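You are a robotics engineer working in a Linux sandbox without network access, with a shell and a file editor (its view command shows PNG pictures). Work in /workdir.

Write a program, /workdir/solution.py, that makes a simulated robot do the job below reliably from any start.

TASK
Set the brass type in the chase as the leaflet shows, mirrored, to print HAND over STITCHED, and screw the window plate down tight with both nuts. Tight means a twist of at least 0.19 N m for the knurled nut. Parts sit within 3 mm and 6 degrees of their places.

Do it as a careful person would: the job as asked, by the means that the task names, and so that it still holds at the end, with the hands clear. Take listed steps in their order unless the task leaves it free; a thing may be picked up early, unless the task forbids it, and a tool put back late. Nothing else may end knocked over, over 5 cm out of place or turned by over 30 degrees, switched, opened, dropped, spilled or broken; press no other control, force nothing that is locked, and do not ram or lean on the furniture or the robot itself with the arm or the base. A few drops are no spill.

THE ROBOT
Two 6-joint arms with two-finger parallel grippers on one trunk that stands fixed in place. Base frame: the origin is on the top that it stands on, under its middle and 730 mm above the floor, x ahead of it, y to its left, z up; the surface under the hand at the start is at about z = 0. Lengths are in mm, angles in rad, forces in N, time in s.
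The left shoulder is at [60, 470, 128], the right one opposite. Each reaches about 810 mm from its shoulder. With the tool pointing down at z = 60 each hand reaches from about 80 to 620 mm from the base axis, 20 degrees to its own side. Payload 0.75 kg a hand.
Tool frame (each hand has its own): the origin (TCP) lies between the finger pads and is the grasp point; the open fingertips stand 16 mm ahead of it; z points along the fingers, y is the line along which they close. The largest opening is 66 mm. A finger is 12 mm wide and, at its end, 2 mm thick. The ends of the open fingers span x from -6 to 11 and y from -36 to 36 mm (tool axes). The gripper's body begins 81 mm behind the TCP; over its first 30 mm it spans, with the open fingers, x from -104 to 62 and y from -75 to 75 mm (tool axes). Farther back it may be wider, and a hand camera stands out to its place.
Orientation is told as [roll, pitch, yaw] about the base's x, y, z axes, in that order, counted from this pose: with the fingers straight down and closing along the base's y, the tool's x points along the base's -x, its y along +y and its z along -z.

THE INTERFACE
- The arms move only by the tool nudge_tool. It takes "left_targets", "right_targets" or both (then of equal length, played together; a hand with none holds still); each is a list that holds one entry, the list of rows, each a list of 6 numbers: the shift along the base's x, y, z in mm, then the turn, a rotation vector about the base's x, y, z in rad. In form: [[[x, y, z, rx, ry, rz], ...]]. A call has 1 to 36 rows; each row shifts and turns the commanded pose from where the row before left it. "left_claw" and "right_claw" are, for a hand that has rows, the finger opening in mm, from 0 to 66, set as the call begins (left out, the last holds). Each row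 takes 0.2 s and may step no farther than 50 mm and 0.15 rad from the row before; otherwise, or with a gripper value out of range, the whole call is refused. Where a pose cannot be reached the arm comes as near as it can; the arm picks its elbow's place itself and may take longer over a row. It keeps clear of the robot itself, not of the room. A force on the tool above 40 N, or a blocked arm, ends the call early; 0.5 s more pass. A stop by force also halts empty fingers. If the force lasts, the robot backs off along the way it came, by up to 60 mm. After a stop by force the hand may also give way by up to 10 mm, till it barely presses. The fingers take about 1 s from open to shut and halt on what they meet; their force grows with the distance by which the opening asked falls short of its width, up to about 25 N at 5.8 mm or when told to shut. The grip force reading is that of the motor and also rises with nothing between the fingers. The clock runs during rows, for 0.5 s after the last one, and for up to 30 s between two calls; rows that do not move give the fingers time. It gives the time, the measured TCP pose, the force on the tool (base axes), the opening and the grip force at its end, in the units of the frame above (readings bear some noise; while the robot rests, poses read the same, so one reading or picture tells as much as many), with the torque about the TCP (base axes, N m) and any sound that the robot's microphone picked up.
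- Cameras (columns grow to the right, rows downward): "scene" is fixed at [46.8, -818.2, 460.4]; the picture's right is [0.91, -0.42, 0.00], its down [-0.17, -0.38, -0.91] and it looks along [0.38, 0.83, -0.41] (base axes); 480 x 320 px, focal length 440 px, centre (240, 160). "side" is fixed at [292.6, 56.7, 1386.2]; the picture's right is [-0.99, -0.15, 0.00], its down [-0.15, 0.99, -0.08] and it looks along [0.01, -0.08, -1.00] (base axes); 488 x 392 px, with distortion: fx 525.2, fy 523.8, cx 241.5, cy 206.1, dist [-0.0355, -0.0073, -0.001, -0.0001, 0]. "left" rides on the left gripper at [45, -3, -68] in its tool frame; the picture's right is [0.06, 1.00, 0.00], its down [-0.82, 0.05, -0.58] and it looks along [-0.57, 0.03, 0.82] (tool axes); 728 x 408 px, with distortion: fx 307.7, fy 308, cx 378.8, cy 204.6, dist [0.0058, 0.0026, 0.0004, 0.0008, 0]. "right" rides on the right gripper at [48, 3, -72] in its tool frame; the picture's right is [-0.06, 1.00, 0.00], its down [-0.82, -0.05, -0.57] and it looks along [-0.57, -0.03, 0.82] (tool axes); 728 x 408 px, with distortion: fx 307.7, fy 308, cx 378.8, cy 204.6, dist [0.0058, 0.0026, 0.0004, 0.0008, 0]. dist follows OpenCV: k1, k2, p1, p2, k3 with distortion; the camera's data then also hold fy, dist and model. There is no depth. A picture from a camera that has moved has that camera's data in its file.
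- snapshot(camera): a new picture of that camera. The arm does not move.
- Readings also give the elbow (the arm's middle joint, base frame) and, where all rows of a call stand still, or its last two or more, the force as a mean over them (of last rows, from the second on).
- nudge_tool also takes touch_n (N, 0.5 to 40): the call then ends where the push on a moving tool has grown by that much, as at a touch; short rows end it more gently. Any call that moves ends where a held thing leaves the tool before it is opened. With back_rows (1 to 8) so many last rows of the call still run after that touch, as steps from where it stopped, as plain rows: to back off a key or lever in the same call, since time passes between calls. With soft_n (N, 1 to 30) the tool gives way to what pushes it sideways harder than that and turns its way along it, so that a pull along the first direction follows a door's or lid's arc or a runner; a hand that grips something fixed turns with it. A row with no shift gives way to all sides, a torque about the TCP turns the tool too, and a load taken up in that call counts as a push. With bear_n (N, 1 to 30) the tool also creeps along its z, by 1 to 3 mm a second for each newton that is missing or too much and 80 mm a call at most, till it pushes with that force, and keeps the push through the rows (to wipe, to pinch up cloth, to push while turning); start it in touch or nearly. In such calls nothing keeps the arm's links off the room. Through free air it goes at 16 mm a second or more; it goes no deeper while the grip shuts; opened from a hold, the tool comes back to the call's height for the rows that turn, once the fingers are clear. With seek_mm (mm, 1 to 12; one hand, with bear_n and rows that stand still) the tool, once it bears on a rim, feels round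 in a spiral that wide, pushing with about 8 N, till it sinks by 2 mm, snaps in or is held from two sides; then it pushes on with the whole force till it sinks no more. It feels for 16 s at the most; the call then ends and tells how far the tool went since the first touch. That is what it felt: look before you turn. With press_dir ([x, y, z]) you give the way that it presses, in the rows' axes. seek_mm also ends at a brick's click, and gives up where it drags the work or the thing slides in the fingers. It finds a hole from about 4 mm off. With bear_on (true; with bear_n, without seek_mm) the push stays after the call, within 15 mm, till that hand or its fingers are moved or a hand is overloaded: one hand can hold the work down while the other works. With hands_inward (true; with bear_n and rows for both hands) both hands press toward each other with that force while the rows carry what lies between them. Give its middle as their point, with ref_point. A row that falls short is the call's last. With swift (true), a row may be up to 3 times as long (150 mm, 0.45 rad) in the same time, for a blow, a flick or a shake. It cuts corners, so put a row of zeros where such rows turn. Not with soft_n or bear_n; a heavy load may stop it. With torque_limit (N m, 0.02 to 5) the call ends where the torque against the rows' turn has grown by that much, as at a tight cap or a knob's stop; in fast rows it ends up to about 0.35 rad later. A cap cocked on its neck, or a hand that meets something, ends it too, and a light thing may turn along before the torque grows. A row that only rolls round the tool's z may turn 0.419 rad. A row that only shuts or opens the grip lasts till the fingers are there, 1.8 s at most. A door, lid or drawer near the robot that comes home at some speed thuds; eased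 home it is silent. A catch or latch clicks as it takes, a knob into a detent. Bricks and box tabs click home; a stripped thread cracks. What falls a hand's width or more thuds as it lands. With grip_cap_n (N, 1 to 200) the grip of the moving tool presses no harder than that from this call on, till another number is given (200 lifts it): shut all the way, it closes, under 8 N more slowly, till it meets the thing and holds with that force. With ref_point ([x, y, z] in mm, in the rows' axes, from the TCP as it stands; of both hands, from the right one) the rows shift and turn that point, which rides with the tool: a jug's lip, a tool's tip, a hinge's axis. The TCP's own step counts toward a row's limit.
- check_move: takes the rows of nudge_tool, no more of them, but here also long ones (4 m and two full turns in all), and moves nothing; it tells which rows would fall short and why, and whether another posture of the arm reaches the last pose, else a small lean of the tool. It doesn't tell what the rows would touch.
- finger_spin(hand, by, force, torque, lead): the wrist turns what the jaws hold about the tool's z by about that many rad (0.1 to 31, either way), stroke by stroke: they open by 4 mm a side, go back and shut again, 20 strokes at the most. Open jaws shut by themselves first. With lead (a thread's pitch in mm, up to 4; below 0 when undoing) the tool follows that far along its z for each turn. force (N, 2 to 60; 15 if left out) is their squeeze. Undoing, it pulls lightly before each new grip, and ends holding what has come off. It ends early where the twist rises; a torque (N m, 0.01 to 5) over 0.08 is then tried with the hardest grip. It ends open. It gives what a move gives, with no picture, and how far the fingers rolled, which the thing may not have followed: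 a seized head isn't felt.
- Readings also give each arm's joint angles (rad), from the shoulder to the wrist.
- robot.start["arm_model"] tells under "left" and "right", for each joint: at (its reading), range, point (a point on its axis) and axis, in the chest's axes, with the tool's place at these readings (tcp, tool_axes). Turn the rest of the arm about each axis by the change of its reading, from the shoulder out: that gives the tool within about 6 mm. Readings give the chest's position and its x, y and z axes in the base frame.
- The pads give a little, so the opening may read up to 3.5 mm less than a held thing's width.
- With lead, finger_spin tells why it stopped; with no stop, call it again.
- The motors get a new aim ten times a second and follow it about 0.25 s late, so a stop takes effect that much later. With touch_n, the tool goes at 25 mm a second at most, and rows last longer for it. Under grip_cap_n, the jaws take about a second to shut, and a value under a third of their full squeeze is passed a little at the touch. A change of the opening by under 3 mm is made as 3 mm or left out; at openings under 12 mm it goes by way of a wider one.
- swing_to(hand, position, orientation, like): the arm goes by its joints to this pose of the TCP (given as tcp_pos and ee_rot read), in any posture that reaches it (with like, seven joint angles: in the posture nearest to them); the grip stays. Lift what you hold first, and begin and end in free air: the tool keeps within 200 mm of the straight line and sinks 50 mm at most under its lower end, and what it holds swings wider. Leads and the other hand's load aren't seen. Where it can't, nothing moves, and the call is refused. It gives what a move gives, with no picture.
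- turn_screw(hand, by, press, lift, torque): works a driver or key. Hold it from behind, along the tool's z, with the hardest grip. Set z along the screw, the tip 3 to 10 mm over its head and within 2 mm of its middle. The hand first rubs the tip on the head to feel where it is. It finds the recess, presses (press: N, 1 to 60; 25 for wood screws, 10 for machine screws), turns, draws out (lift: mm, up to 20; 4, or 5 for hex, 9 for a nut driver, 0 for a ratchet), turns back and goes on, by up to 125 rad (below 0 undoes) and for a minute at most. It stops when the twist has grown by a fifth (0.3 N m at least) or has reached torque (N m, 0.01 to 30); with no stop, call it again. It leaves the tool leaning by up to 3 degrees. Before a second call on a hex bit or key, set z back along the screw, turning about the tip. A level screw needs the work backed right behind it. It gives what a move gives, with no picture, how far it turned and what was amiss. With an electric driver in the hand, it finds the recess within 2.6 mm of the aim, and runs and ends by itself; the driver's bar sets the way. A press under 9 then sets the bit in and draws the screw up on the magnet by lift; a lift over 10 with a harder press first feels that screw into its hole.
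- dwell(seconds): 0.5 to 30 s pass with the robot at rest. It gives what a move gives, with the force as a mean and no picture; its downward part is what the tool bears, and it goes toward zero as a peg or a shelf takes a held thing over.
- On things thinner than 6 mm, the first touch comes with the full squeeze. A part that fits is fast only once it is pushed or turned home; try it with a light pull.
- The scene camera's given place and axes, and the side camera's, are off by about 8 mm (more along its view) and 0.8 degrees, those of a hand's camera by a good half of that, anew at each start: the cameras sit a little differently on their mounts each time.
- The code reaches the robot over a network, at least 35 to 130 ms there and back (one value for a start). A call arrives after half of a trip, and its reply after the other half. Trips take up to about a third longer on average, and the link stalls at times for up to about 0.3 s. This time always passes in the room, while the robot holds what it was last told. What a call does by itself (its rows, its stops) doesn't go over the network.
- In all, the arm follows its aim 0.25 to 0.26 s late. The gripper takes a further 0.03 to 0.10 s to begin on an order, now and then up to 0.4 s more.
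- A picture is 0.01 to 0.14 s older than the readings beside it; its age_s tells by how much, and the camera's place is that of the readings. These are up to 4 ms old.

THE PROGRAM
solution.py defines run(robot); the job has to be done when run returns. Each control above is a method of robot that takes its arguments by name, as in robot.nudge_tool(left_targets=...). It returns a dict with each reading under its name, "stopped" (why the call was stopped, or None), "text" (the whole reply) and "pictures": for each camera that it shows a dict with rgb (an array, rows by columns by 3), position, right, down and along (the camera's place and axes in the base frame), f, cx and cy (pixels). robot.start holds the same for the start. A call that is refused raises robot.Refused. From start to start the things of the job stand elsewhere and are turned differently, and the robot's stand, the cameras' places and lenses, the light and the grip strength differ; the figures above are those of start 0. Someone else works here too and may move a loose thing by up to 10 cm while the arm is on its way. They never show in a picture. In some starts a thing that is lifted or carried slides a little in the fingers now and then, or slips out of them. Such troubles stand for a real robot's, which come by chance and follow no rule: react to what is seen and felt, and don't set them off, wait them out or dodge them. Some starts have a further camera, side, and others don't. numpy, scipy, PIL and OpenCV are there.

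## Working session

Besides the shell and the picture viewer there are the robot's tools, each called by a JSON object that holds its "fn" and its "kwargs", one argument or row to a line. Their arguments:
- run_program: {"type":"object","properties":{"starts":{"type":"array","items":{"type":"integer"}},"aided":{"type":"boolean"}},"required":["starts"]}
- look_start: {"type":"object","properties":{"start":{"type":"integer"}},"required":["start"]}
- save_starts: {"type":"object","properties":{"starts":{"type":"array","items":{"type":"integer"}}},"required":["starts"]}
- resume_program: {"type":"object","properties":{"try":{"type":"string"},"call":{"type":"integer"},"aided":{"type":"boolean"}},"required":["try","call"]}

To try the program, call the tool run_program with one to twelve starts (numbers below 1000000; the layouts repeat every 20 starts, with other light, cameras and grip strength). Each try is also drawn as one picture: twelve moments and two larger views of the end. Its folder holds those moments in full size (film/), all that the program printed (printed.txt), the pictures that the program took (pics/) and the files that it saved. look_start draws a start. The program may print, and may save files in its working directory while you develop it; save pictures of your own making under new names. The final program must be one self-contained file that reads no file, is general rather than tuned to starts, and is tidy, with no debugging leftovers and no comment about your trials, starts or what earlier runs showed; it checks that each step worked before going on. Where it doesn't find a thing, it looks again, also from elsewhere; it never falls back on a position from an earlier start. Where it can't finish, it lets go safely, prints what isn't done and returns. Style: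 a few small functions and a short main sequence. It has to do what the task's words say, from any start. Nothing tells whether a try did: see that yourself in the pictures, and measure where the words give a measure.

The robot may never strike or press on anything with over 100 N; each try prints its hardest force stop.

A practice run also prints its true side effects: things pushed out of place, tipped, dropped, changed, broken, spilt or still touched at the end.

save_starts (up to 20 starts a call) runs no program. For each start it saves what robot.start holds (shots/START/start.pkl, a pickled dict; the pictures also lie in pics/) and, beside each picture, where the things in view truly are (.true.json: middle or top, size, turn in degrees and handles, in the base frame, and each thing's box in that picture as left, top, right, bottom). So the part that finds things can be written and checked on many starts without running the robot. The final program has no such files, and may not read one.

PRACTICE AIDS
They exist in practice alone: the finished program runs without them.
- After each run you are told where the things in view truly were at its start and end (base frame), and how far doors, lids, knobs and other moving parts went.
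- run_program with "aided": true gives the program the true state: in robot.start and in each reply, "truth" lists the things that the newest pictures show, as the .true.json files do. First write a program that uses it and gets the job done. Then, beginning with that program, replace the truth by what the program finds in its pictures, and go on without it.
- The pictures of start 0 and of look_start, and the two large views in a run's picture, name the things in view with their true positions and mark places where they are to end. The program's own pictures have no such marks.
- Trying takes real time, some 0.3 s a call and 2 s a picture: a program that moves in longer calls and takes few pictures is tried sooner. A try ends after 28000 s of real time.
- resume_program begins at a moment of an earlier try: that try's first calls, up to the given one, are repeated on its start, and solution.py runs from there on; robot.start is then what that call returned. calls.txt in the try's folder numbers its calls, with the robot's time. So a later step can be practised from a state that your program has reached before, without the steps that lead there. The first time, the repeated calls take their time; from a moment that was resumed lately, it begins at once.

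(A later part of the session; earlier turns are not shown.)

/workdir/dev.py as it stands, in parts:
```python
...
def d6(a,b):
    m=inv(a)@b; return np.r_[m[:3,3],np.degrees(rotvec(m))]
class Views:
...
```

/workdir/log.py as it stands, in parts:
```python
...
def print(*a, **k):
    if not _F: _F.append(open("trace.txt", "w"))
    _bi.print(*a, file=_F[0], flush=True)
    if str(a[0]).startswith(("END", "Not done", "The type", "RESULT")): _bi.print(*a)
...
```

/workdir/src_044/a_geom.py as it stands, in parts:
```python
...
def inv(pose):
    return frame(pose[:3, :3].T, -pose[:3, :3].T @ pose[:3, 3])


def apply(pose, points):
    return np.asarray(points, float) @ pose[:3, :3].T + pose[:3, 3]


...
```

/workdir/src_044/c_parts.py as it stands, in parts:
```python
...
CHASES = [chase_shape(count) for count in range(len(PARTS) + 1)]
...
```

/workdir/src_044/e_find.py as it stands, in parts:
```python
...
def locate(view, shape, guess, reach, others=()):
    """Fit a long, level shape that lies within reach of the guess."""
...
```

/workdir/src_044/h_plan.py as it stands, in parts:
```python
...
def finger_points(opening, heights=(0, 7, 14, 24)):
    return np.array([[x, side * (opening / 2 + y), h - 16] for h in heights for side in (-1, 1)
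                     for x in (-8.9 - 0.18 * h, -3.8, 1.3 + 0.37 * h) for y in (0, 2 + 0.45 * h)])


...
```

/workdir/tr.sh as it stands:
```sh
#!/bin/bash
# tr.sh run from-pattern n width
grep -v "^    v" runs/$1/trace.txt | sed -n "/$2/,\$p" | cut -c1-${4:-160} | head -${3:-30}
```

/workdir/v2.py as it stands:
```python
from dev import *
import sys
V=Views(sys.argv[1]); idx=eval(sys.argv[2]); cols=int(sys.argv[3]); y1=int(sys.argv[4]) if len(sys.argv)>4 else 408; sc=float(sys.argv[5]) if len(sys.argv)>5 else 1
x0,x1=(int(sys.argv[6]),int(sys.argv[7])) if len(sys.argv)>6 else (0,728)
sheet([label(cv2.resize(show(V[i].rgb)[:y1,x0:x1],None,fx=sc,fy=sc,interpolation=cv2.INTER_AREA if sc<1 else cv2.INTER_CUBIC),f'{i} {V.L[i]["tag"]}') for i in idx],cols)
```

View /workdir/runs/045_start52/film.png

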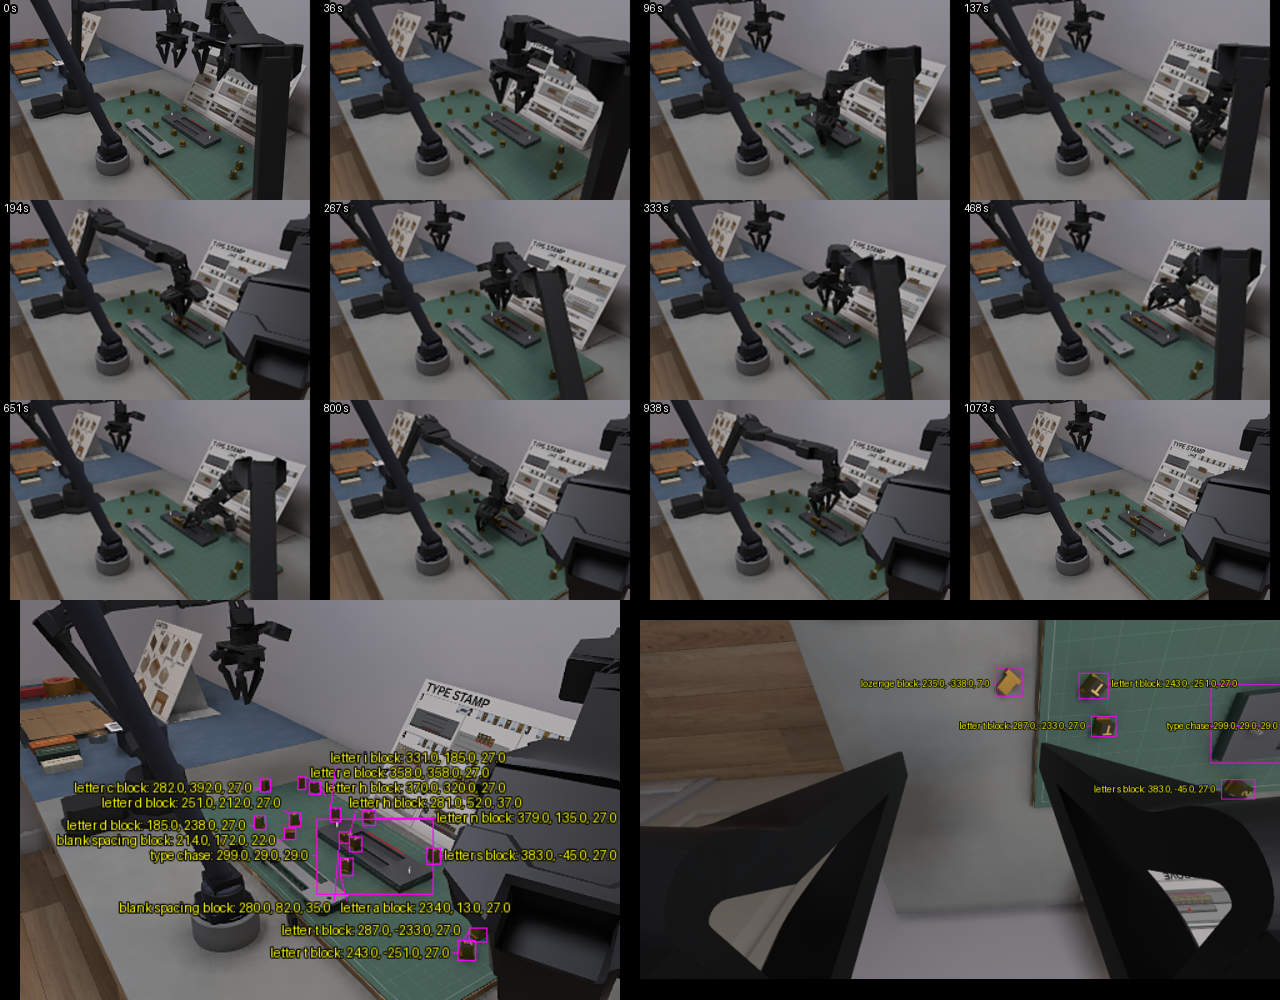

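```bash
cd /workdir && ./py v2.py 045_start52 "[29,35,47,52,53,66,71,72,73,74,75,79,80,83,84,98,155,160]" 3 270 0.85 120 620; tail -n +150 runs/045_start52/trace.txt | grep -v "^    v" | cut -c1-160
```

```text
  ASIDE v198 A [240  20  25 -60] 1.00
  sight v199 _~-0.0 [291  28  26  58] 0.90 -> _~0.1 [280  23  19 -78] 0.97
  sight v200 _~0.1 [280  23  19 -78] 0.97 -> _~-0.0 [290  28  27  75] 0.91
  sight v201 _~-0.0 [290  28  27  75] 0.91 -> _~0.1 [280  23  18 -77] 0.98
  sight v202 _~0.1 [280  23  18 -77] 0.98 -> _~-0.0 [290  28  27  59] 0.91
  pick left skew 0.0 cost 11.42 direct 0 lean -0.35 op 37 x [9.4 0.2 3.4] z [-3.4 -0.4  9.4]
   TROUBLE the hand does not get to the blank
  sight v204 _~-0.0 [290  28  27  59] 0.91 -> _~0.0 [280  24  20 -34] 0.93
  sight v205 _~0.0 [280  24  20 -34] 0.93 -> _~0.1 [289  27  29 -88] 0.98
  sight v206 _~0.1 [289  27  29 -88] 0.98 -> _~0.1 [280  24  19 -70] 0.94
  sight v207 _~0.1 [280  24  19 -70] 0.94 -> _~-0.0 [284  28  24 165] 0.96
  pick left skew 0.0 cost 9.83 direct 0 lean 0.56 op 37 x [ 8.5  0.3 -5.3] z [ 5.3 -0.1  8.5]
   TROUBLE the hand does not get to the blank
  sight v214 _~-0.0 [284  28  24 165] 0.96 -> _~0.1 [278  25  19 -83] 0.99
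  sight v215 _~0.1 [278  25  19 -83] 0.99 -> _~0.0 [ 288   30   28 -114] 0.82
  sight v216 _~0.0 [ 288   30   28 -114] 0.82 -> _~0.1 [279  24  18 -77] 0.98
  sight v217 _~0.1 [279  24  18 -77] 0.98 -> _~0.0 [287  30  26 -64] 0.92
  pick left skew 0.0 cost 11.08 direct 0 lean 0.0 op 37 x [-10.   -0.4  -0. ] z [-0.  0. 10.]
   held v222 op 18.0 off [ 1.6 -1.9  4.2  0.2  1.5  0.2]
  ASIDE v224 _~-0.0 [220 180  22 -47] 1.00
Not done: the A block could not be put in. Still to mount: A block, N block, D block, lozenge, blank, S block, T block, I block, T block, C block, H block, E bl
   TROUBLE None
END t=1073 calls 514 views 225 real 1954 cpu 209 mem 330
```

View /workdir/view/a.png

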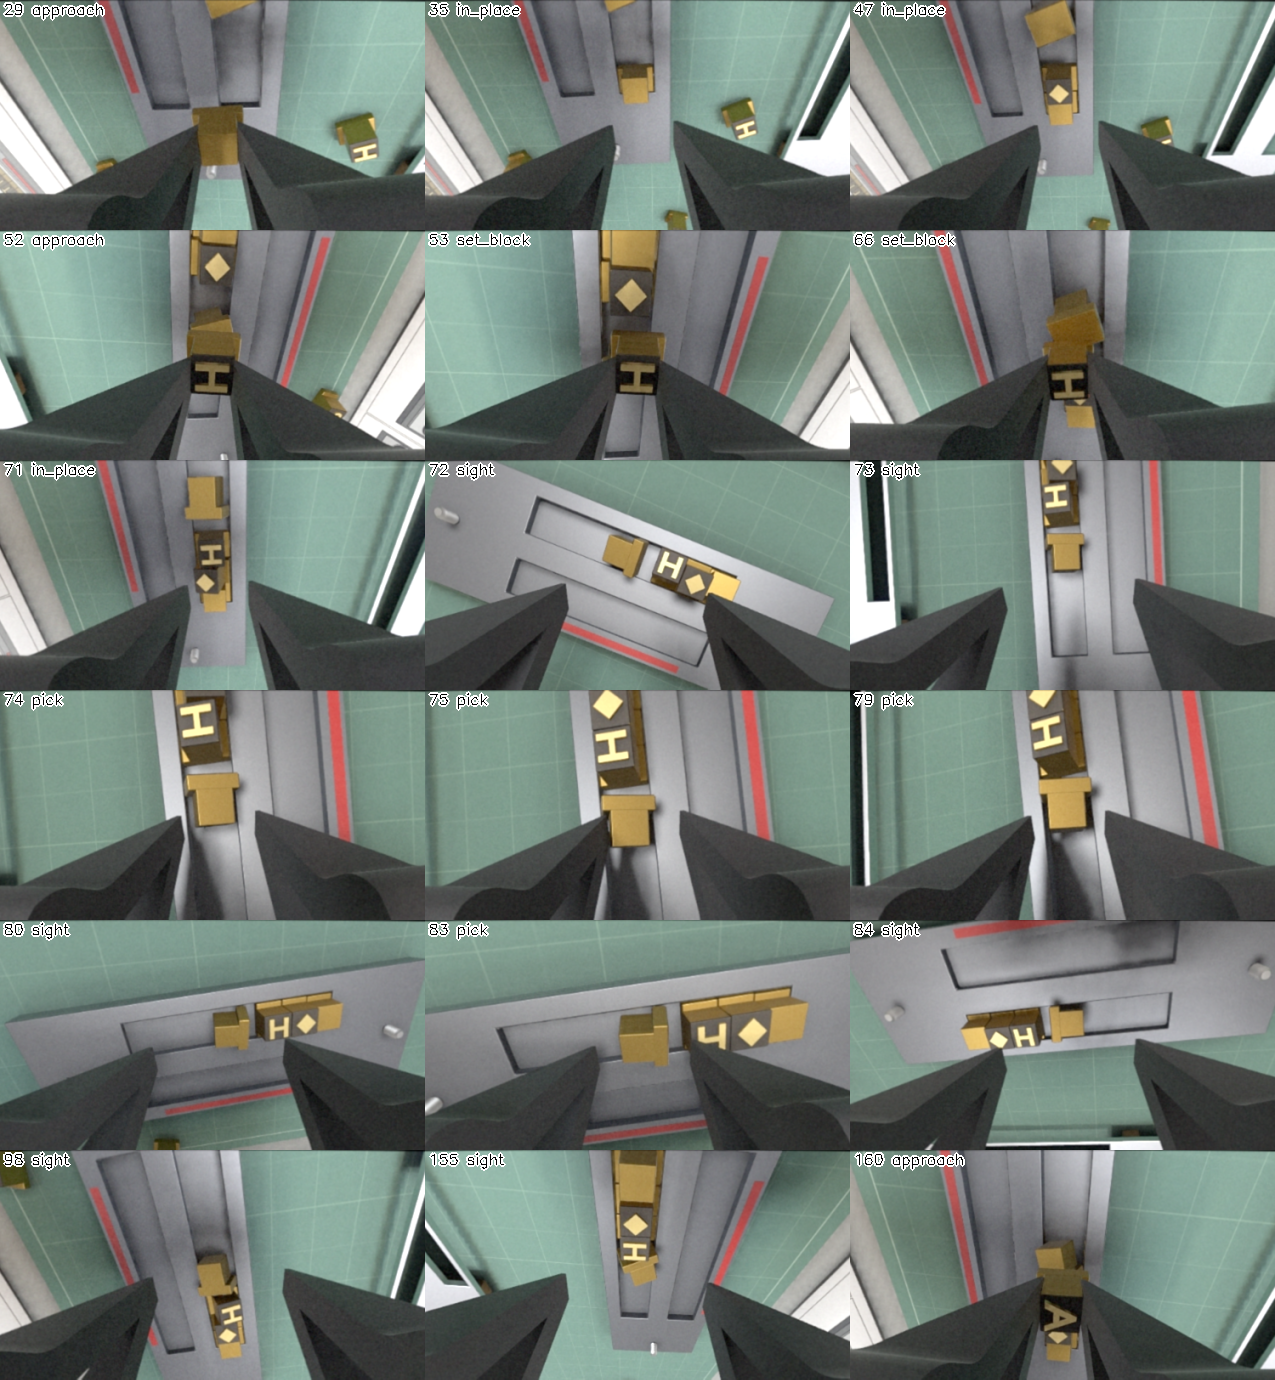

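```bash
cd /workdir && ./py - <<'E'
from dev import *
V=Views('045_start52')
import os
os.system(f'./py rd.py 045_start52 {V.L[73]["t"]-.1} {V.L[79]["t"]+1}')
print(V.L[98]['t'])
os.system(f'./py rd.py 045_start52 {V.L[105]["t"]-.1} {V.L[111]["t"]+1}')
for i in list(range(72,80))+list(range(105,112)):
    v=V[i]; ch,sh,n=locate(v,CHASES[3],V.L[i]['chase'],33)
    print(i,'chase',d6(V.L[i]['chase'],ch),'%.2f'%sh,'hand in chase',(inv(ch)@v.hand)[:3,3],'tips',apply(inv(ch)@v.hand,finger_points(v.op,[0]))[:,2].min().round(1))
E
cat src/g_bench.py; cat p3.py
```

```text
285.6 r push p [292. -27.  91.] z [ 0.05 -0.52  0.85] x [ 0.03 -0.85 -0.52] j [0.95 0.31 1.73 0.53 0.74 2.14] aim- [-1  4  1] F [1 0 2] M [-0.1  0.1  0. ] op 50
288.9 r push p [286.  -9.  49.] z [ 0.01 -0.53  0.85] x [ 0.01 -0.85 -0.53] j [1.   0.4  1.75 0.56 0.59 2.15] aim- [-1  3  3] F [0 0 2] M [-0.1  0.   0.1] op 28
290.1 r push p [289.  -0.  44.] z [ 0.03 -0.59  0.81] x [-0.   -0.81 -0.59] j [0.98 0.42 1.76 0.73 0.56 2.  ] aim- [-1  2 -4] F [-1 -8 11] M [-0.1 -0.   0. ] op 28
291.5 r push p [280.  -4.  54.] z [ 0.07 -0.59  0.8 ] x [-0.06 -0.81 -0.59] j [0.98 0.4  1.76 0.75 0.61 2.04] aim- [ 2  2 20] F [ 3  5 -2] M [-0.  -0.1 -0. ] op 28
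292.6 r push p [282.  -7.  46.] z [ 0.08 -0.58  0.81] x [-0.07 -0.82 -0.57] j [0.97 0.41 1.77 0.75 0.61 2.04] aim- [2 1 3] F [ 0 -1  1] M [ 0.  0. -0.] op 28
293.6 r push p [287.  -5.  54.] z [ 0.06 -0.59  0.81] x [-0.06 -0.81 -0.59] j [0.97 0.4  1.76 0.74 0.61 2.04] aim- [ 4  5 26] F [ 1  0 -4] M [ 0.  -0.1 -0. ] op 28
295.2 r push p [287.   3.  44.] z [ 0.09 -0.62  0.78] x [-0.08 -0.79 -0.61] j [0.96 0.44 1.75 0.85 0.61 1.95] aim- [-1  3 -4] F [-3 -8 12] M [-0.1 -0.1  0. ] op 28
296.6 r push p [282.  -2.  54.] z [ 0.12 -0.61  0.79] x [-0.08 -0.8  -0.6 ] j [0.95 0.42 1.74 0.82 0.66 1.97] aim- [ 3  3 21] F [ 2  2 -2] M [ 0.  -0.  -0.1] op 28
297.8 r push p [282.  -8.  45.] z [ 0.14 -0.59  0.79] x [-0.1  -0.81 -0.58] j [0.94 0.43 1.75 0.83 0.67 1.98] aim- [ 2 -1  1] F [0 1 2] M [ 0. -0. -0.] op 28
298.8 r push p [286.  -5.  52.] z [ 0.12 -0.61  0.79] x [-0.09 -0.8  -0.6 ] j [0.94 0.42 1.74 0.83 0.66 1.98] aim- [ 6  5 26] F [ 0  1 -2] M [-0.1  0.1  0.1] op 28
300.1 r push p [285.  -7.  45.] z [ 0.13 -0.61  0.78] x [-0.11 -0.79 -0.6 ] j [0.93 0.43 1.76 0.88 0.66 1.93] aim- [1 0 0] F [0 1 5] M [-0.  -0.   0.1] op 28
433.4 l push p [301.  30. 105.] z [0.17 0.01 0.99] x [ 0.09 -1.   -0.  ] j [ 1.01  0.6   1.1   0.15  1.52 -0.49] aim- [ 0 -2  6] F [-4  6 -1] M [-0.1 -0.1  0. ] op 50
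439.5 l push p [296.  26.  58.] z [0.11 0.01 0.99] x [ 0.13 -0.99 -0.  ] j [ 1.04  0.62  1.22  0.11  1.35 -0.43] aim- [ 0 -1  2] F [0 0 2] M [0.1 0.1 0. ] op 28
441.1 l push p [296.  22.  46.] z [0.2  0.03 0.98] x [ 0.13 -0.99  0.  ] j [ 1.02  0.67  1.18  0.18  1.37 -0.47] aim- [ 1 -3  2] F [-4  8  3] M [-0.  -0.1  0.1] op 28
442.2 l push p [296.  22.  46.] z [0.2  0.03 0.98] x [ 0.13 -0.99  0.01] j [ 1.01  0.67  1.19  0.19  1.37 -0.48] aim- [-6 -2 -8] F [ 5 -1 18] M [ 0.4 -0.2 -0. ] op 28
443.2 l push p [297.  22.  52.] z [0.27 0.02 0.96] x [ 0.11 -0.99 -0.01] j [ 0.99  0.7   1.12  0.24  1.46 -0.51] aim- [ 3 -3  7] F [-4  6  0] M [-0.  -0.1  0.1] op 28
444.6 l push p [297.  23.  47.] z [0.29 0.03 0.96] x [ 0.12 -0.99  0.  ] j [ 0.98  0.71  1.13  0.26  1.45 -0.52] aim- [-4 -1 -8] F [ 2  3 17] M [ 0.4 -0.1  0. ] op 27
445.8 l push p [296.  20.  55.] z [0.26 0.02 0.97] x [ 0.11 -0.99 -0.01] j [ 1.    0.7   1.11  0.23  1.46 -0.5 ] aim- [ 2 -4 28] F [-1  0 -3] M [-0.1 -0.1  0. ] op 28
446.9 l push p [296.  22.  55.] z [0.26 0.02 0.97] x [ 0.11 -0.99 -0.01] j [ 1.    0.7   1.12  0.23  1.46 -0.51] aim- [ 3 -2 24] F [ 4 -7  0] M [ 0.1  0.1 -0.1] op 28
448.3 l push p [295.  23.  47.] z [0.28 0.02 0.96] x [ 0.11 -0.99 -0.01] j [ 0.99  0.71  1.13  0.25  1.45 -0.52] aim- [-1  0 -8] F [ 0  4 13] M [ 0.2 -0.1  0.1] op 27
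400.9
72 chase [ 3.04  1.59 -7.16  1.75 -3.38 -1.52] 0.73 hand in chase [ 19.91 -14.68  70.12] tips 54.1
73 chase [-5.29  2.96  3.98 -2.45  3.72  2.13] 0.80 hand in chase [-41.32  10.14  62.02] tips 45.9
74 chase [ 1.26  2.47  1.13  0.08 -0.17  0.27] 0.70 hand in chase [-23.77  14.86  19.47] tips 4.5
75 chase [ 1.75  3.34  0.42 -0.31  0.14  0.27] 0.73 hand in chase [-15.52  10.62  15.97] tips 1.1
76 chase [ 1.29  2.75  0.05 -0.23  0.24  0.24] 0.69 hand in chase [-20.3   13.23  25.92] tips 10.2
77 chase [ 1.5   3.18 -0.58 -0.22  0.36  0.21] 0.69 hand in chase [-12.52  12.51  17.05] tips 1.2
78 chase [ 0.92  2.87 -1.18 -0.1   0.45  0.17] 0.67 hand in chase [-19.78  13.01  25.11] tips 8.8
79 chase [ 1.01  3.63 -1.13 -0.32  0.44  0.26] 0.66 hand in chase [-22.06  14.46  17.76] tips 1.2
105 chase [ 3.26 -1.52 -4.48  2.29 -3.79 -1.11] 0.78 hand in chase [ 5.89  5.69 77.94] tips 56.8
106 chase [-2.14  0.07  0.62 -0.23  0.1  -0.11] 0.73 hand in chase [ 1.65 10.99 30.58] tips 12.2
107 chase [-4.17  0.69  0.27 -0.12 -0.17 -0.37] 0.65 hand in chase [-1.75 11.17 19.83] tips 0.2
108 chase [-2.55  0.99  0.56  0.13  0.06 -0.39] 0.73 hand in chase [-2.28  9.81 25.34] tips 5.0
109 chase [-2.65  1.03  0.34  0.01  0.05 -0.48] 0.73 hand in chase [-1.66  9.5  20.74] tips 0.3
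110 chase [-2.31  1.    0.41 -0.07  0.09 -0.36] 0.72 hand in chase [-2.47 10.7  28.23] tips 8.0
111 chase [-2.8   0.9   0.59 -0.13  0.06 -0.45] 0.72 hand in chase [-1.99 11.63 20.62] tips 0.3


# ---------------------------------------------------------------- the bench

MAT = 15.0
SPOTS = grid(np.arange(120, 521, 20), np.arange(-400, 401, 20), [MAT])
DISC = np.array([point for point in grid(np.arange(-36, 37, 9), np.arange(-36, 37, 9), [0]) if norm(point) < 38])


class Bench:
    """The two arms, and what is known of the things before them."""

    def __init__(self, robot):
        self.arms = [Arm(robot, hand) for hand in HANDS]
        self.arm, self.chase, self.taken, self.count, self.surveys = None, None, None, 0, 0
        self.things, self.failed, self.troubles = [], [], 0
        self.on_stud, self.strokes, self.twists = False, 0, []
        self.free, self.green = np.zeros(len(SPOTS), bool), np.zeros(len(SPOTS), bool)

    def use(self, arm):
        if self.arm not in (None, arm):
            self.arm.travel(shift(z=max(0, 160 - self.arm.pose[2, 3])) @ self.arm.pose)
            self.arm.park()
        self.arm = arm

    def viewpoints(self):
        """Arms and poses from which the whole table shows; they differ from one survey to the next."""
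        back, aside, height = [(0, 0, 220), (40, 40, 170), (15, -25, 190)][self.surveys % 3]
        self.surveys += 1
        rows = [(130, 0.3), (170 + back, 0), (255 + back, 0), (340 + back, 0), (400, -0.15)]
        return [(arm, shift(x, arm.side * y, height) @ turn(Y * pitch)) for arm in self.arms
                for y, order in ((320 + aside, 1), (135 + aside, -1)) for x, pitch in rows[::order]]

    def pictures(self, viewpoints):
        for arm, pose in viewpoints:
            self.use(arm)
            arm.travel(pose, None if arm.held else 66)
            yield arm.look()

    def survey(self):
        """Look at everything afresh."""
        views = list(self.pictures(self.viewpoints()))
        if self.chase is None:
            chase, share = find_flat(views, CHASES[0])
            if share < 0.55:
                raise Trouble("the chase was not found")
            self.chase = chase
        self.things = []
        for view in views:
            self.note_room(view)
        for view in views:
            self.note_things(view)
        plate, share = find_flat(views, SHAPES[PLATE])
        self.things += [Thing(PLATE, plate, share)] * bool(share > 0.5)

    def note_room(self, view):
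        """Note where the mat is, and where it is bare."""
        seen = view.mat(SPOTS[:, None] + DISC)
        near = norm(SPOTS - view.eye) < 2 * (view.eye[2] - MAT)
        covered, bare = (seen < 0).sum(1) > 1, (seen > 0).mean(1) > 0.8
        self.free = np.where(near & (covered | bare), ~covered, self.free)
        self.green |= near & (view.mat(SPOTS) > 0) & ((seen > 0).mean(1) > 0.3)

    def far_edge(self, y=0, width=150):
        return SPOTS[self.green & (abs(SPOTS[:, 1] - y) < width), 0].max(initial=0)

    def behind_mat(self, point):
        """Whether the point lies beyond the mat's far edge, where the leaflet stands."""
        return point[0] > self.far_edge(np.clip(point[1], -150, 150), 50) + 45 + 0.2 * max(0, abs(point[1]) - 150)

    def note_things(self, view, around=None):
        """Add the loose things in the picture to those known. Around the given point they replace the old ones."""
        chase, margin = self.chase, 45
        if view.shows(view.project(apply(chase, grid([-100, -50, 0, 50, 100], [-30, 30], [0])))).any():
            pose, share, count = locate(view, CHASES[self.count], chase, 33)
            if share > 0.55 and count > 100:
                chase, margin = pose, 0

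        def loose(point):
            mounted = [seat[:3, 3] for name, seat in zip(PARTS[:self.count], SEATS) if name != PLATE]
            return not self.behind_mat(point) and all(norm((apply(inv(chase), point) - place)[:2]) > 10 + margin
                                                      for place in mounted)

        def wanted(point):
            return loose(point) and (around is None or norm(point[:2] - around[:2]) < 120)

        blocks = find_blocks(view, wanted) if self.count < len(TYPE) else []
        seen = [thing for thing in blocks + find_nuts(view, wanted) if loose(middle_of(thing))]
        seen = seen if around is None else list(map(above_table, seen))
        unmatched = [thing for thing in self.things if thing.name != PLATE]
        for thing in sorted(seen, key=lambda new: min([apart(new, old) for old in unmatched], default=0)):
            old = min(unmatched, key=lambda old: apart(thing, old), default=None)
            if old is not None and apart(thing, old) < 45:
                unmatched = [other for other in unmatched if other is not old]
                if around is None and worth(old) > worth(thing):
                    continue
                self.forget(old)
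            self.things.append(thing)
        if around is not None:
            self.forget(*[old for old in unmatched if self.in_plain_sight(old, view)
                          and norm(middle_of(old)[:2] - around[:2]) < 100])
            if norm(chase[:2, 3] - self.chase[:2, 3]) > 20 or norm((around - apply(chase, SEATS[self.count][:3, 3]))[:2]) < 25:
                self.chase = chase
        return seen

    @staticmethod
    def in_plain_sight(thing, view):
        return view.shows(view.project(middle_of(thing) + DISC * 0.7)).all()

    def forget(self, *things):
        self.things = [thing for thing in self.things if not any(thing is other for other in things)]

    def views_near(self, point):
        """Pictures from all viewpoints, beginning with those nearest to the point."""
        return self.pictures(sorted(self.viewpoints(), key=lambda viewpoint: (
            viewpoint[0].side * point[1] < 0, norm(viewpoint[1][:2, 3] - point[:2]))))

    def find_chase(self):
        holder = self.arm
        for view in self.views_near(self.chase[:3, 3]):
            pose, share = find_flat([view], CHASES[self.count])
            if share > 0.6 and view.shows(view.project(apply(pose, grid([-110, 0, 110], [-30, 30], [0])))).mean() > 0.6:
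                self.chase = pose
                break
        self.use(holder)

    def search_for(self, names, near):
        """Look around, beginning where the thing was last known, till one with any of these names shows."""
        if PLATE in names:
            self.survey()
            if all(thing.name != PLATE for thing in self.things):  # from afar it does not stand out from the chase
                self.things.append(Thing(PLATE, self.chase @ shift(z=-15)))
            return
        for view in self.views_near(near):
            self.note_room(view)
            self.note_things(view)
            if any(thing.name in names and thing.quality > 0.77 for thing in self.things):
                return

    def under(self, thing):
        """The chase as a body in a picture, if the thing is at the seat that comes next."""
        near = norm(thing.pose[:2, 3] - (self.chase @ SEATS[self.count])[:2, 3]) < 12
        return [(CHASES[self.count], self.chase)] * int(near)

    def obstacles(self, thing):
        """Boxes that the hand keeps clear of when it goes for the thing: the pose and half the size of each."""
        posts = [(0, 0, 43, 38), (0, 0, 22, 110)]  # the robot's mast and the bases of its arms: place, radius, height
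        posts += [(*arm.points[1, :2], *size) for arm in self.arms for size in ((100, 13), (62, 160))]
        boxes = [(upright(x, y, 0, k * PI / 4), (r, 0.41 * r, height)) for x, y, r, height in posts for k in range(4)]
        leaflet = upright(self.far_edge() + 33, 0, 0, -PI / 2) @ turn(X * 1.06) @ shift(0, 150, -40)
        boxes += [(leaflet, (225, 160, 40)), (self.chase @ shift(z=-8), (118, 38, 8))]
        boxes += [(self.chase @ seat @ shift(z=12), (7.5, 7, 12)) for seat in SEATS[:min(self.count, len(TYPE))]]
        boxes += [(self.chase @ shift(x, 0, 6), (3, 3, 7)) for x in (-STUD, STUD)]
        for other in self.things:
            if other.name == PLATE != thing.name or norm(middle_of(other)[:2] - middle_of(thing)[:2]) > 10:
                size = {NUT: (13, 13, 4.5), PLATE: (113, 29, 2)}.get(other.name, (7.2, 9, 12))
                boxes.append((frame(other.pose[:3, :3], middle_of(other)), size))
        return boxes


def above_table(thing):
    """The thing drawn nearer along the line of sight, if it seems to lie deeper than the table's top."""
    ray = thing.view.eye - middle_of(thing)
    return thing._replace(pose=shift(*ray / ray[2] * max(0, -3 - corners(thing)[:, 2].min())) @ thing.pose)


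def apart(a, b):
    """How unlikely it is that two sightings are of the same thing."""
    return norm(middle_of(a)[:2] - middle_of(b)[:2]) + 29 * (a.name != b.name)


def worth(thing):
    """How far a sighting is to be trusted."""
    return thing.quality - (norm(middle_of(thing) - thing.view.eye) / 2000 if thing.view else 0.3)
from dev import *
import types
def bench_from(run, k):
    s=int(run.split('start')[1]); st=pickle.load(open(f'shots/{s%20}/start.pkl','rb')); robot=types.SimpleNamespace(start=st,check_move=lambda **k:dict(text='every row is in reach')); b=Bench(robot)
    S=pickle.load(open(f'runs/{run}/states.pkl','rb'))[k]
    b.chase,b.count,b.free,b.green=S['chase'],S['count'],S['free'],S['green']; b.things=[Thing(*t) for t in S['things']]; b.arm=b.arms[0]; return b
if __name__=='__main__':
 for run in ['030_start%d'%k for k in (0,1,2,5,9,12,13,16,19)]:
  for count in (17,18):
    b=bench_from(run,-1); b.count=count; b.things=[]
    t=turned_over(Thing(NUT,b.chase@SEATS[count]@shift(z=1),1)); txt=''
    for k in range(4):
        g=choose_grip(b,t); b.forget(t)
        if g is None: txt+='NOGRIP'; break
        b.arm=g.arm; txt+=' %s d%d(%.1f) z%.2f'%(g.arm.hand[0],g.direct,g.cost,t.pose[2,2])
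        if g.direct and stands(t): break
        c,h,t=resting_place(b,g)
        if t is None: txt+='NOROOM'; break
        txt+=' [%.1f %s]'%(c,t.pose[:2,3].round())
        b.things.append(t)
    print(run,count,txt)
```

```bash
cd /workdir && ./tr.sh 045_start53 "== plate" 260 165 | grep -v "^    v\|stroke op"
```

```text
== plate 16  t=1052 view 260 real 1958 cpu 128
  sight v260 plate [154  97  30  90] 0.75 -> plate [165  87  31  92] 0.92
  pick left skew 0.0 cost 0.04 direct 1 lean None op 66 x [ 0.3 -9.9 -1. ] z [ 0.3 -1.   9.9]
   held v264 op 57.4 off [ 0.8 -0.1  0.9 -0.2 -0.2  0.2]
   IN PLACE False [ 1.4 -0.1  8.6  0.2 -3.6 -0.4] q 0.54/220
  sight v270 plate [259  94  37 -89] 1.00 -> plate [261  94  44 -89] 0.80
  pick left skew 0.0 cost 0.41 direct 1 lean None op 66 x [  0.1 -10.   -0.1] z [ 0.6 -0.1 10. ]
   held v273 op 57.4 off [ 0.4 -0.1 -3.5  0.2 -0.8 -0.1]
   IN PLACE False [ 1.4 -0.2  8.6 -0.1 -3.8 -0. ] q 0.49/202
  sight v279 plate [260  94  36 -89] 1.00 -> plate [261  93  44 -89] 0.79
  pick left skew 0.0 cost 0.41 direct 1 lean None op 66 x [  0.2 -10.   -0.1] z [ 0.6 -0.1 10. ]
   held v282 op 57.4 off [ 1.1 -0.1 -2.6  0.  -0.7 -0.2]
   IN PLACE False [ 1.5 -0.2  8.6  0.1 -3.6 -0.4] q 0.59/238
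  sight v290 plate [260  94  37 -89] 1.00 -> plate [260  93  43 -89] 0.81
  pick left skew 0.0 cost 0.42 direct 1 lean None op 66 x [  0.1 -10.   -0.1] z [ 0.6 -0.1 10. ]
   held v295 op 57.4 off [-0.1 -0.1  0.2 -0.2 -0.5 -0.2]
   IN PLACE True [ 1.7  0.3  1.1  0.   2.  -0.7] q 0.64/177
== nut 17  t=1191 view 301 real 2257 cpu 148
  sight v301 nut [ 77  18   6 119] 1.02 -> nut [87 40  2  1] 0.96
  sight v302 nut [87 40  2  1] 0.96 -> nut [ 91  40   5 120] 0.98
  pick left skew 0.0 cost 3.37 direct 0 lean None op 40 x [10.   0.2  1. ] z [-1.   1.4  9.9]
   TROUBLE the nut is not where it was
  sight v307 nut [ 91  40   5 120] 0.98 -> nut [97 42  3 -6] 1.00
  sight v308 nut [97 42  3 -6] 1.00 -> nut [ 92  40   5 124] 0.97
  pick left skew 0.0 cost 3.40 direct 0 lean None op 40 x [ 9.  -4.2 -1. ] z [ 0.8 -0.5 10. ]
   held v311 op 23.9 off [-1.8  0.1  1.6 -0.2 -0.8 -0.3]
  ASIDE v312 nut [180  60  19 150] 1.00
  sight v313 nut [180  60  19 150] 1.00 -> nut [178  68  18   0] 1.02
  pick left skew 0.0 cost 0.40 direct 1 lean None op 40 x [  0.1 -10.   -0.7] z [ 0.3 -0.7 10. ]
   held v317 op 24.8 off [ 0.4 -0.  -0.1 -0.3  0.5 -0.3]
   NUT v322 h 6.3 -> 0.9 fit [-0.4  0.1  0.9 -0.3  0.7 -0.1] q 0.93/128 hand [ 2.3  0.1 13.5  0.3 -0.1 -0. ]
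  sight v323 nut~-1.0 [263 -10  43   1] 1.00 -> nut [279   2  33   2] 0.99
  sight v324 nut [279   2  33   2] 0.99 -> nut [260  -5  40   1] 1.02
   NUT v328 h 6.3 -> 0.8 fit [-0.2  0.2  0.8 -0.2  0.6 -0.1] q 0.91/125 hand [ 2.2 -0.4 14.6  0.2 -0.   0.4]
  sight v329 nut~-1.0 [263 -10  43   1] 1.00 -> nut [279   3  33   2] 1.00
  sight v330 nut [279   3  33   2] 1.00 -> nut [260  -5  40   2] 1.02
   NUT v334 h 6.3 -> 0.9 fit [-0.3  0.2  0.9 -0.2  0.6 -0.1] q 0.90/123 hand [ 0.4  1.  13.7  0.1  0.   0.1]
  sight v335 nut~-1.0 [263 -10  43   1] 1.00 -> nut [279   2  33   2] 1.00
  sight v336 nut [279   2  33   2] 1.00 -> nut [261  -5  39   2] 1.02
   NUT v340 h 6.3 -> 0.7 fit [ 0.1  0.   0.7 -0.   0.6 -0.1] q 0.91/125 hand [ 1.6 -0.2 13.2  0.  -0.1  0.2]
  sight v341 nut~-1.0 [263 -10  43   1] 1.00 -> nut [280   2  33   0] 1.00
  sight v342 nut [280   2  33   0] 1.00 -> nut [261  -6  40  -1] 1.01
   NUT v347 h 6.3 -> 0.7 fit [ 0.1 -0.5  0.7  0.   0.5 -0. ] q 0.91/124 hand [ 2.6 -1.4 15.  -0.2 -0.   0.2]
  sight v348 nut~-1.0 [263 -10  43   1] 1.00 -> nut [280   2  33   2] 1.00
  sight v349 nut [280   2  33   2] 1.00 -> nut [261  -6  40   0] 1.01
   NUT v354 h 6.3 -> 0.7 fit [ 0.1  0.   0.7  0.   0.7 -0.1] q 0.93/128 hand [ 2.3 -2.6 15.2 -0.6 -0.1  0.3]
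  sight v355 nut~-1.0 [263 -10  43   1] 1.00 -> nut [280   1  34   0] 1.00
  sight v356 nut [280   1  34   0] 1.00 -> nut [261  -6  40   0] 1.00
   NUT v364 h 6.3 -> 0.7 fit [-0.3 -0.8  0.7  0.   0.4 -0. ] q 0.93/124 hand [ 4.  -2.9 16.9 -0.6 -0.2  0.2]
  sight v365 nut~-1.0 [263 -10  43   1] 1.00 -> nut [280   1  34   1] 0.99
  sight v366 nut [280   1  34   1] 0.99 -> nut [261  -6  40   0] 1.01
   NUT v370 h 6.3 -> 0.6 fit [-0.2 -0.5  0.6 -0.   0.5 -0. ] q 0.93/125 hand [ 4.4 -3.6 19.7 -0.7 -0.3  0. ]
  sight v371 nut~-1.0 [263 -10  43   1] 1.00 -> nut [279   1  33   2] 1.00
  sight v372 nut [279   1  33   2] 1.00 -> nut [261  -6  40   1] 1.02
   NUT v376 h 6.3 -> 0.7 fit [-0.4 -0.3  0.7  0.1  0.3 -0. ] q 0.93/127 hand [ 3.1 -0.9 14.4 -0.4  0.1  0.2]
  sight v377 nut~-1.0 [263 -10  42   1] 1.00 -> nut [279   1  33   2] 1.00
  sight v378 nut [279   1  33   2] 1.00 -> nut [261  -6  40   7] 1.02
   NUT v386 h 6.3 -> 0.6 fit [-0.5 -0.3  0.6  0.   0.2 -0. ] q 0.91/124 hand [ 1.6 -0.3 15.4 -0.3 -0.   0.4]
  sight v387 nut~-1.0 [263 -10  43   1] 1.00 -> nut [280   1  33   1] 1.01
  sight v388 nut [280   1  33   1] 1.01 -> nut [261  -6  39   1] 1.02
   TROUBLE stopped in row 2 (left hand): the force on the tool passed its limit at 40 N (the readings are from after the stop); the commanded pose is now the measure
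   NUT v395 h 6.3 -> 0.6 fit [-0.1 -0.4  0.6  0.2  0.   0. ] q 0.90/121 hand [ 2.8  0.6 17.9 -0.5 -0.3  0.3]
  sight v396 nut~-1.0 [263 -10  42   1] 1.00 -> nut [279   2  33   1] 0.99
  sight v397 nut [279   2  33   1] 0.99 -> nut [262  -6  39   2] 0.99
   NUT v402 h 6.3 -> 0.6 fit [-0.  -0.4  0.6  0.2  0.1 -0. ] q 0.90/121 hand [ 1.9 -1.5 15.8 -0.4 -0.1  0.2]
  sight v403 nut~-1.0 [263 -10  43   1] 1.00 -> nut [280   2  33  -1] 1.00
  sight v404 nut [280   2  33  -1] 1.00 -> nut [261  -6  40   3] 0.99
   NUT v410 h 6.3 -> 0.6 fit [-0.1 -0.5  0.6  0.2  0.1  0. ] q 0.90/122 hand [ 1.7 -0.5 15.3 -0.1  0.1  0.3]
  sight v411 nut~-1.0 [263 -10  43   1] 1.00 -> nut [279   2  33  -1] 1.00
  sight v412 nut [279   2  33  -1] 1.00 -> nut [261  -6  39   1] 0.98
   NUT v418 h 6.3 -> 0.5 fit [-0.1 -0.4  0.5  0.2  0.1  0. ] q 0.90/121 hand [ 0.5 -1.3 13.7  0.2  0.1  0.3]
  sight v419 nut~-1.0 [263 -10  43   1] 1.00 -> nut [280   2  33   0] 0.99
  sight v420 nut [280   2  33   0] 0.99 -> nut [261  -6  39   1] 0.99
   NUT v426 h 6.3 -> 0.8 fit [-0.2 -0.3  0.8  0.2  0.   0. ] q 0.91/125 hand [ 2.8 -0.3 14.7 -0.1 -0.1 -0.2]
  sight v427 nut~-1.0 [263 -10  43   1] 1.00 -> nut [280   2  33   1] 1.00
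  sight v428 nut [280   2  33   1] 1.00 -> nut [262  -5  39   1] 0.99
   TROUBLE the fingers do not get round the nut
   NUT v445 h 6.3 -> 0.5 fit [-0.2 -0.7  0.5  0.3  0.   0. ] q 0.89/117 hand [ 2.8  0.2 13.4  0.1  0.  -0.2]
Not done: the nut could not be put in. Still to mount: nut, nut.
   TROUBLE None
END t=1956 calls 1075 views 446 real 3249 cpu 237 mem 328
```

```bash
cd /workdir && ./tr.sh 045_start53 "== plate" 36 165; ./py v2.py 045_start53 "[266,267,268,269,270,278,297,299,300]" 3 300 0.62; for d in runs/04[45]_*; do echo "$d $(awk '/== plate/{p=1} /== nut/{p=0} p' $d/trace.txt | grep -B2 'IN PLACE' | grep -v 'None\|--' | cut -c1-62 | tr '\n' ' ' | cut -c1-260)"; done
```

```text
== plate 16  t=1052 view 260 real 1958 cpu 128
  sight v260 plate [154  97  30  90] 0.75 -> plate [165  87  31  92] 0.92
  pick left skew 0.0 cost 0.04 direct 1 lean None op 66 x [ 0.3 -9.9 -1. ] z [ 0.3 -1.   9.9]
   held v264 op 57.4 off [ 0.8 -0.1  0.9 -0.2 -0.2  0.2]
   IN PLACE False [ 1.4 -0.1  8.6  0.2 -3.6 -0.4] q 0.54/220
  sight v270 plate [259  94  37 -89] 1.00 -> plate [261  94  44 -89] 0.80
  pick left skew 0.0 cost 0.41 direct 1 lean None op 66 x [  0.1 -10.   -0.1] z [ 0.6 -0.1 10. ]
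   held v273 op 57.4 off [ 0.4 -0.1 -3.5  0.2 -0.8 -0.1]
   IN PLACE False [ 1.4 -0.2  8.6 -0.1 -3.8 -0. ] q 0.49/202
  sight v279 plate [260  94  36 -89] 1.00 -> plate [261  93  44 -89] 0.79
  pick left skew 0.0 cost 0.41 direct 1 lean None op 66 x [  0.2 -10.   -0.1] z [ 0.6 -0.1 10. ]
   held v282 op 57.4 off [ 1.1 -0.1 -2.6  0.  -0.7 -0.2]
   IN PLACE False [ 1.5 -0.2  8.6  0.1 -3.6 -0.4] q 0.59/238
  sight v290 plate [260  94  37 -89] 1.00 -> plate [260  93  43 -89] 0.81
  pick left skew 0.0 cost 0.42 direct 1 lean None op 66 x [  0.1 -10.   -0.1] z [ 0.6 -0.1 10. ]
   held v295 op 57.4 off [-0.1 -0.1  0.2 -0.2 -0.5 -0.2]
   IN PLACE True [ 1.7  0.3  1.1  0.   2.  -0.7] q 0.64/177
== nut 17  t=1191 view 301 real 2257 cpu 148
  sight v301 nut [ 77  18   6 119] 1.02 -> nut [87 40  2  1] 0.96
  sight v302 nut [87 40  2  1] 0.96 -> nut [ 91  40   5 120] 0.98
  pick left skew 0.0 cost 3.37 direct 0 lean None op 40 x [10.   0.2  1. ] z [-1.   1.4  9.9]
   TROUBLE the nut is not where it was
  sight v307 nut [ 91  40   5 120] 0.98 -> nut [97 42  3 -6] 1.00
  sight v308 nut [97 42  3 -6] 1.00 -> nut [ 92  40   5 124] 0.97
  pick left skew 0.0 cost 3.40 direct 0 lean None op 40 x [ 9.  -4.2 -1. ] z [ 0.8 -0.5 10. ]
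   held v311 op 23.9 off [-1.8  0.1  1.6 -0.2 -0.8 -0.3]
  ASIDE v312 nut [180  60  19 150] 1.00
  sight v313 nut [180  60  19 150] 1.00 -> nut [178  68  18   0] 1.02
  pick left skew 0.0 cost 0.40 direct 1 lean None op 40 x [  0.1 -10.   -0.7] z [ 0.3 -0.7 10. ]
   held v317 op 24.8 off [ 0.4 -0.  -0.1 -0.3  0.5 -0.3]
   NUT v322 h 6.3 -> 0.9 fit [-0.4  0.1  0.9 -0.3  0.7 -0.1] q 0.93/128 hand [ 2.3  0.1 13.5  0.3 -0.1 -0. ]
  sight v323 nut~-1.0 [263 -10  43   1] 1.00 -> nut [279   2  33   2] 0.99
  sight v324 nut [279   2  33   2] 0.99 -> nut [260  -5  40   1] 1.02
   NUT v328 h 6.3 -> 0.8 fit [-0.2  0.2  0.8 -0.2  0.6 -0.1] q 0.91/125 hand [ 2.2 -0.4 14.6  0.2 -0.   0.4]
  sight v329 nut~-1.0 [263 -10  43   1] 1.00 -> nut [279   3  33   2] 1.00
  sight v330 nut [279   3  33   2] 1.00 -> nut [260  -5  40   2] 1.02
runs/044_start40     v199 [-0.7  0.7  5.2  1.1 -1.5  0.1] q 0.60 0.84/373 C [33    IN PLACE True [-0.8  0.9 -0.3  0.2  0.  -0. ] q 0.75/199 
runs/044_start41     v196 [ 1.3 -0.9  7.1 -0.2 -2.   0.3] q 0.34 0.89/335 C [29    IN PLACE True [ 0.7 -0.2  0.4  0.   0.8 -0. ] q 0.65/193 
runs/044_start42     v177 [ 0.6  0.7  3.8  1.9  0.5 -0.1] q 0.66 0.88/365 C [25    IN PLACE True [ 0.5  0.6  0.6  0.3  0.6 -0.1] q 0.62/186 
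runs/044_start43     v176 [ 0.4  0.6  5.7  0.2 -2.2 -0.1] q 0.50 0.83/334 C [29    IN PLACE True [ 0.1 -0.4  0.5  1.2  0.6 -0.1] q 0.72/222 
runs/044_start44     v306 [-0.4 -0.3  3.   0.3 -1.1  0.3] q 0.58 0.84/345 C [25    IN PLACE True [-0.2 -0.3  0.5  0.4 -0.9  0.3] q 0.69/201 
runs/044_start45     v219 [ 0.6  0.3  8.5  1.9 -3.9  0.7] q 0.50 0.55/179 C [24    IN PLACE False [ 1.  -0.9 -0.7  0.1 -0.3 -0.6] q 0.40/93     v229 [ 1.6  0.1  6.2  0.3 -0.7 -0.1] q 0.60 0.75/274 C [24    IN PLACE True [ 1.4 -0.2  0.6  1.1  1.3 -0.3] q 0.69/206 
runs/044_start46     v161 [ 0.5  0.8  6.3  1.1  0.5 -0.1] q 0.57 0.85/360 C [25    IN PLACE True [ 0.3  0.6  1.3  0.   1.2 -0.2] q 0.62/187 
runs/044_start47     v231 [ 0.9  0.7  5.6 -0.2 -0.  -0.2] q 0.56 0.73/271 C [25    IN PLACE True [ 1.1 -0.4  0.3  0.2  1.1 -0. ] q 0.67/188 
runs/044_start48     v197 [-0.   0.1  7.6  2.1 -1.8 -0.1] q 0.45 0.87/347 C [24    IN PLACE True [ 0.2  0.6  0.5 -0.3  0.5 -0.1] q 0.67/203 
runs/044_start49     v181 [ 0.1 -0.4  8.  -0.2 -1.7  0.3] q 0.35 0.85/286 C [25    IN PLACE True [ 0.  -0.5 -0.1 -0.1 -0.5  0.1] q 0.65/188 
runs/044_start50     v212 [-0.4  0.3  3.2  0.7 -0.2  0.4] q 0.55 0.65/273 C [24    IN PLACE True [ 0.6  0.4 -0.2  0.4  0.5 -0.2] q 0.62/183 
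runs/044_start51     v194 [ 0.7  0.4  8.5 -1.3 -1.3 -0.3] q 0.44 0.81/296 C [24    IN PLACE True [ 0.  -0.2  0.8  0.3  0.9 -0.2] q 0.67/200 
runs/045_start52 
runs/045_start53     v268 [ 1.8 -0.6  4.8 -1.5 -1.3 -1.2] q 0.10 0.70/248 C [26    IN PLACE False [ 1.4 -0.1  8.6  0.2 -3.6 -0.4] q 0.54/220     v277 [ 1.7 -0.1  7.9 -0.  -4.  -0.2] q 0.40 0.70/243 C [26    IN PLACE False [ 1.4 -0.2  8.6 -0.1 -3.8 -0. ] q 0.49/202     v288 [ 1
runs/045_start54     v176 [-0.4  0.8  4.7  0.2 -1.6 -0.1] q 0.71 0.86/335 C [34    IN PLACE True [-0.   0.8  0.6 -0.   0.8 -0.1] q 0.73/183 
runs/045_start55     v178 [ 0.9 -0.3  2.4  0.8 -0.2  0.2] q 0.52 0.77/324 C [33    IN PLACE True [ 1.  -0.6  0.2  0.5  0.1  0.2] q 0.66/190 
runs/045_start56     v290 [-0.5 -0.8 11.9  0.2  0.6  0.3] q 0.20 0.73/197 C [ 4    IN PLACE True [ 0.3  0.4  0.7  0.5  0.6 -0.2] q 0.67/190 
runs/045_start57     v215 [ 0.5  0.7  5.   0.2 -1.8 -0.1] q 0.68 0.55/208 C [23    IN PLACE True [ 1.7  0.5  0.3  0.2  0.4 -0.2] q 0.64/188 
runs/045_start58     v166 [-0.3  0.5  5.   2.   0.3  0.2] q 0.55 0.89/372 C [25    IN PLACE True [0.3 0.7 0.4 0.1 0.5 0. ] q 0.68/206 
runs/045_start59     v211 [-0.3  0.1  5.6  0.   2.5  0.3] q 0.58 0.86/356 C [30    IN PLACE True [-0.3  0.3  0.6 -0.2  0.9  0.1] q 0.62/193 
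runs/045_start60     v167 [-0.1  0.9  5.1  0.9 -1.4 -0. ] q 0.65 0.81/345 C [34    IN PLACE True [ 0.1  0.8 -0.2  0.1 -0.3 -0.1] q 0.73/191 
runs/045_start61     v188 [-0.4  0.2  9.6  1.9  0.7  0.3] q 0.44 0.85/335 C [29    IN PLACE True [-0.4  0.1  0.6  0.2  0.5 -0.5] q 0.61/227 
runs/045_start62     v199 [ 0.8  0.6  4.3  0.5 -0.8  0. ] q 0.64 0.84/343 C [25    IN PLACE True [ 0.7  0.7  0.6  0.1  1.  -0.2] q 0.66/184 
runs/045_start63     v192 [-0.1  0.5  5.6  0.  -2.3 -0.3] q 0.63 0.83/314 C [30    IN PLACE True [ 0.7  0.2  0.7 -0.1  1.2 -0.3] q 0.63/187 
```

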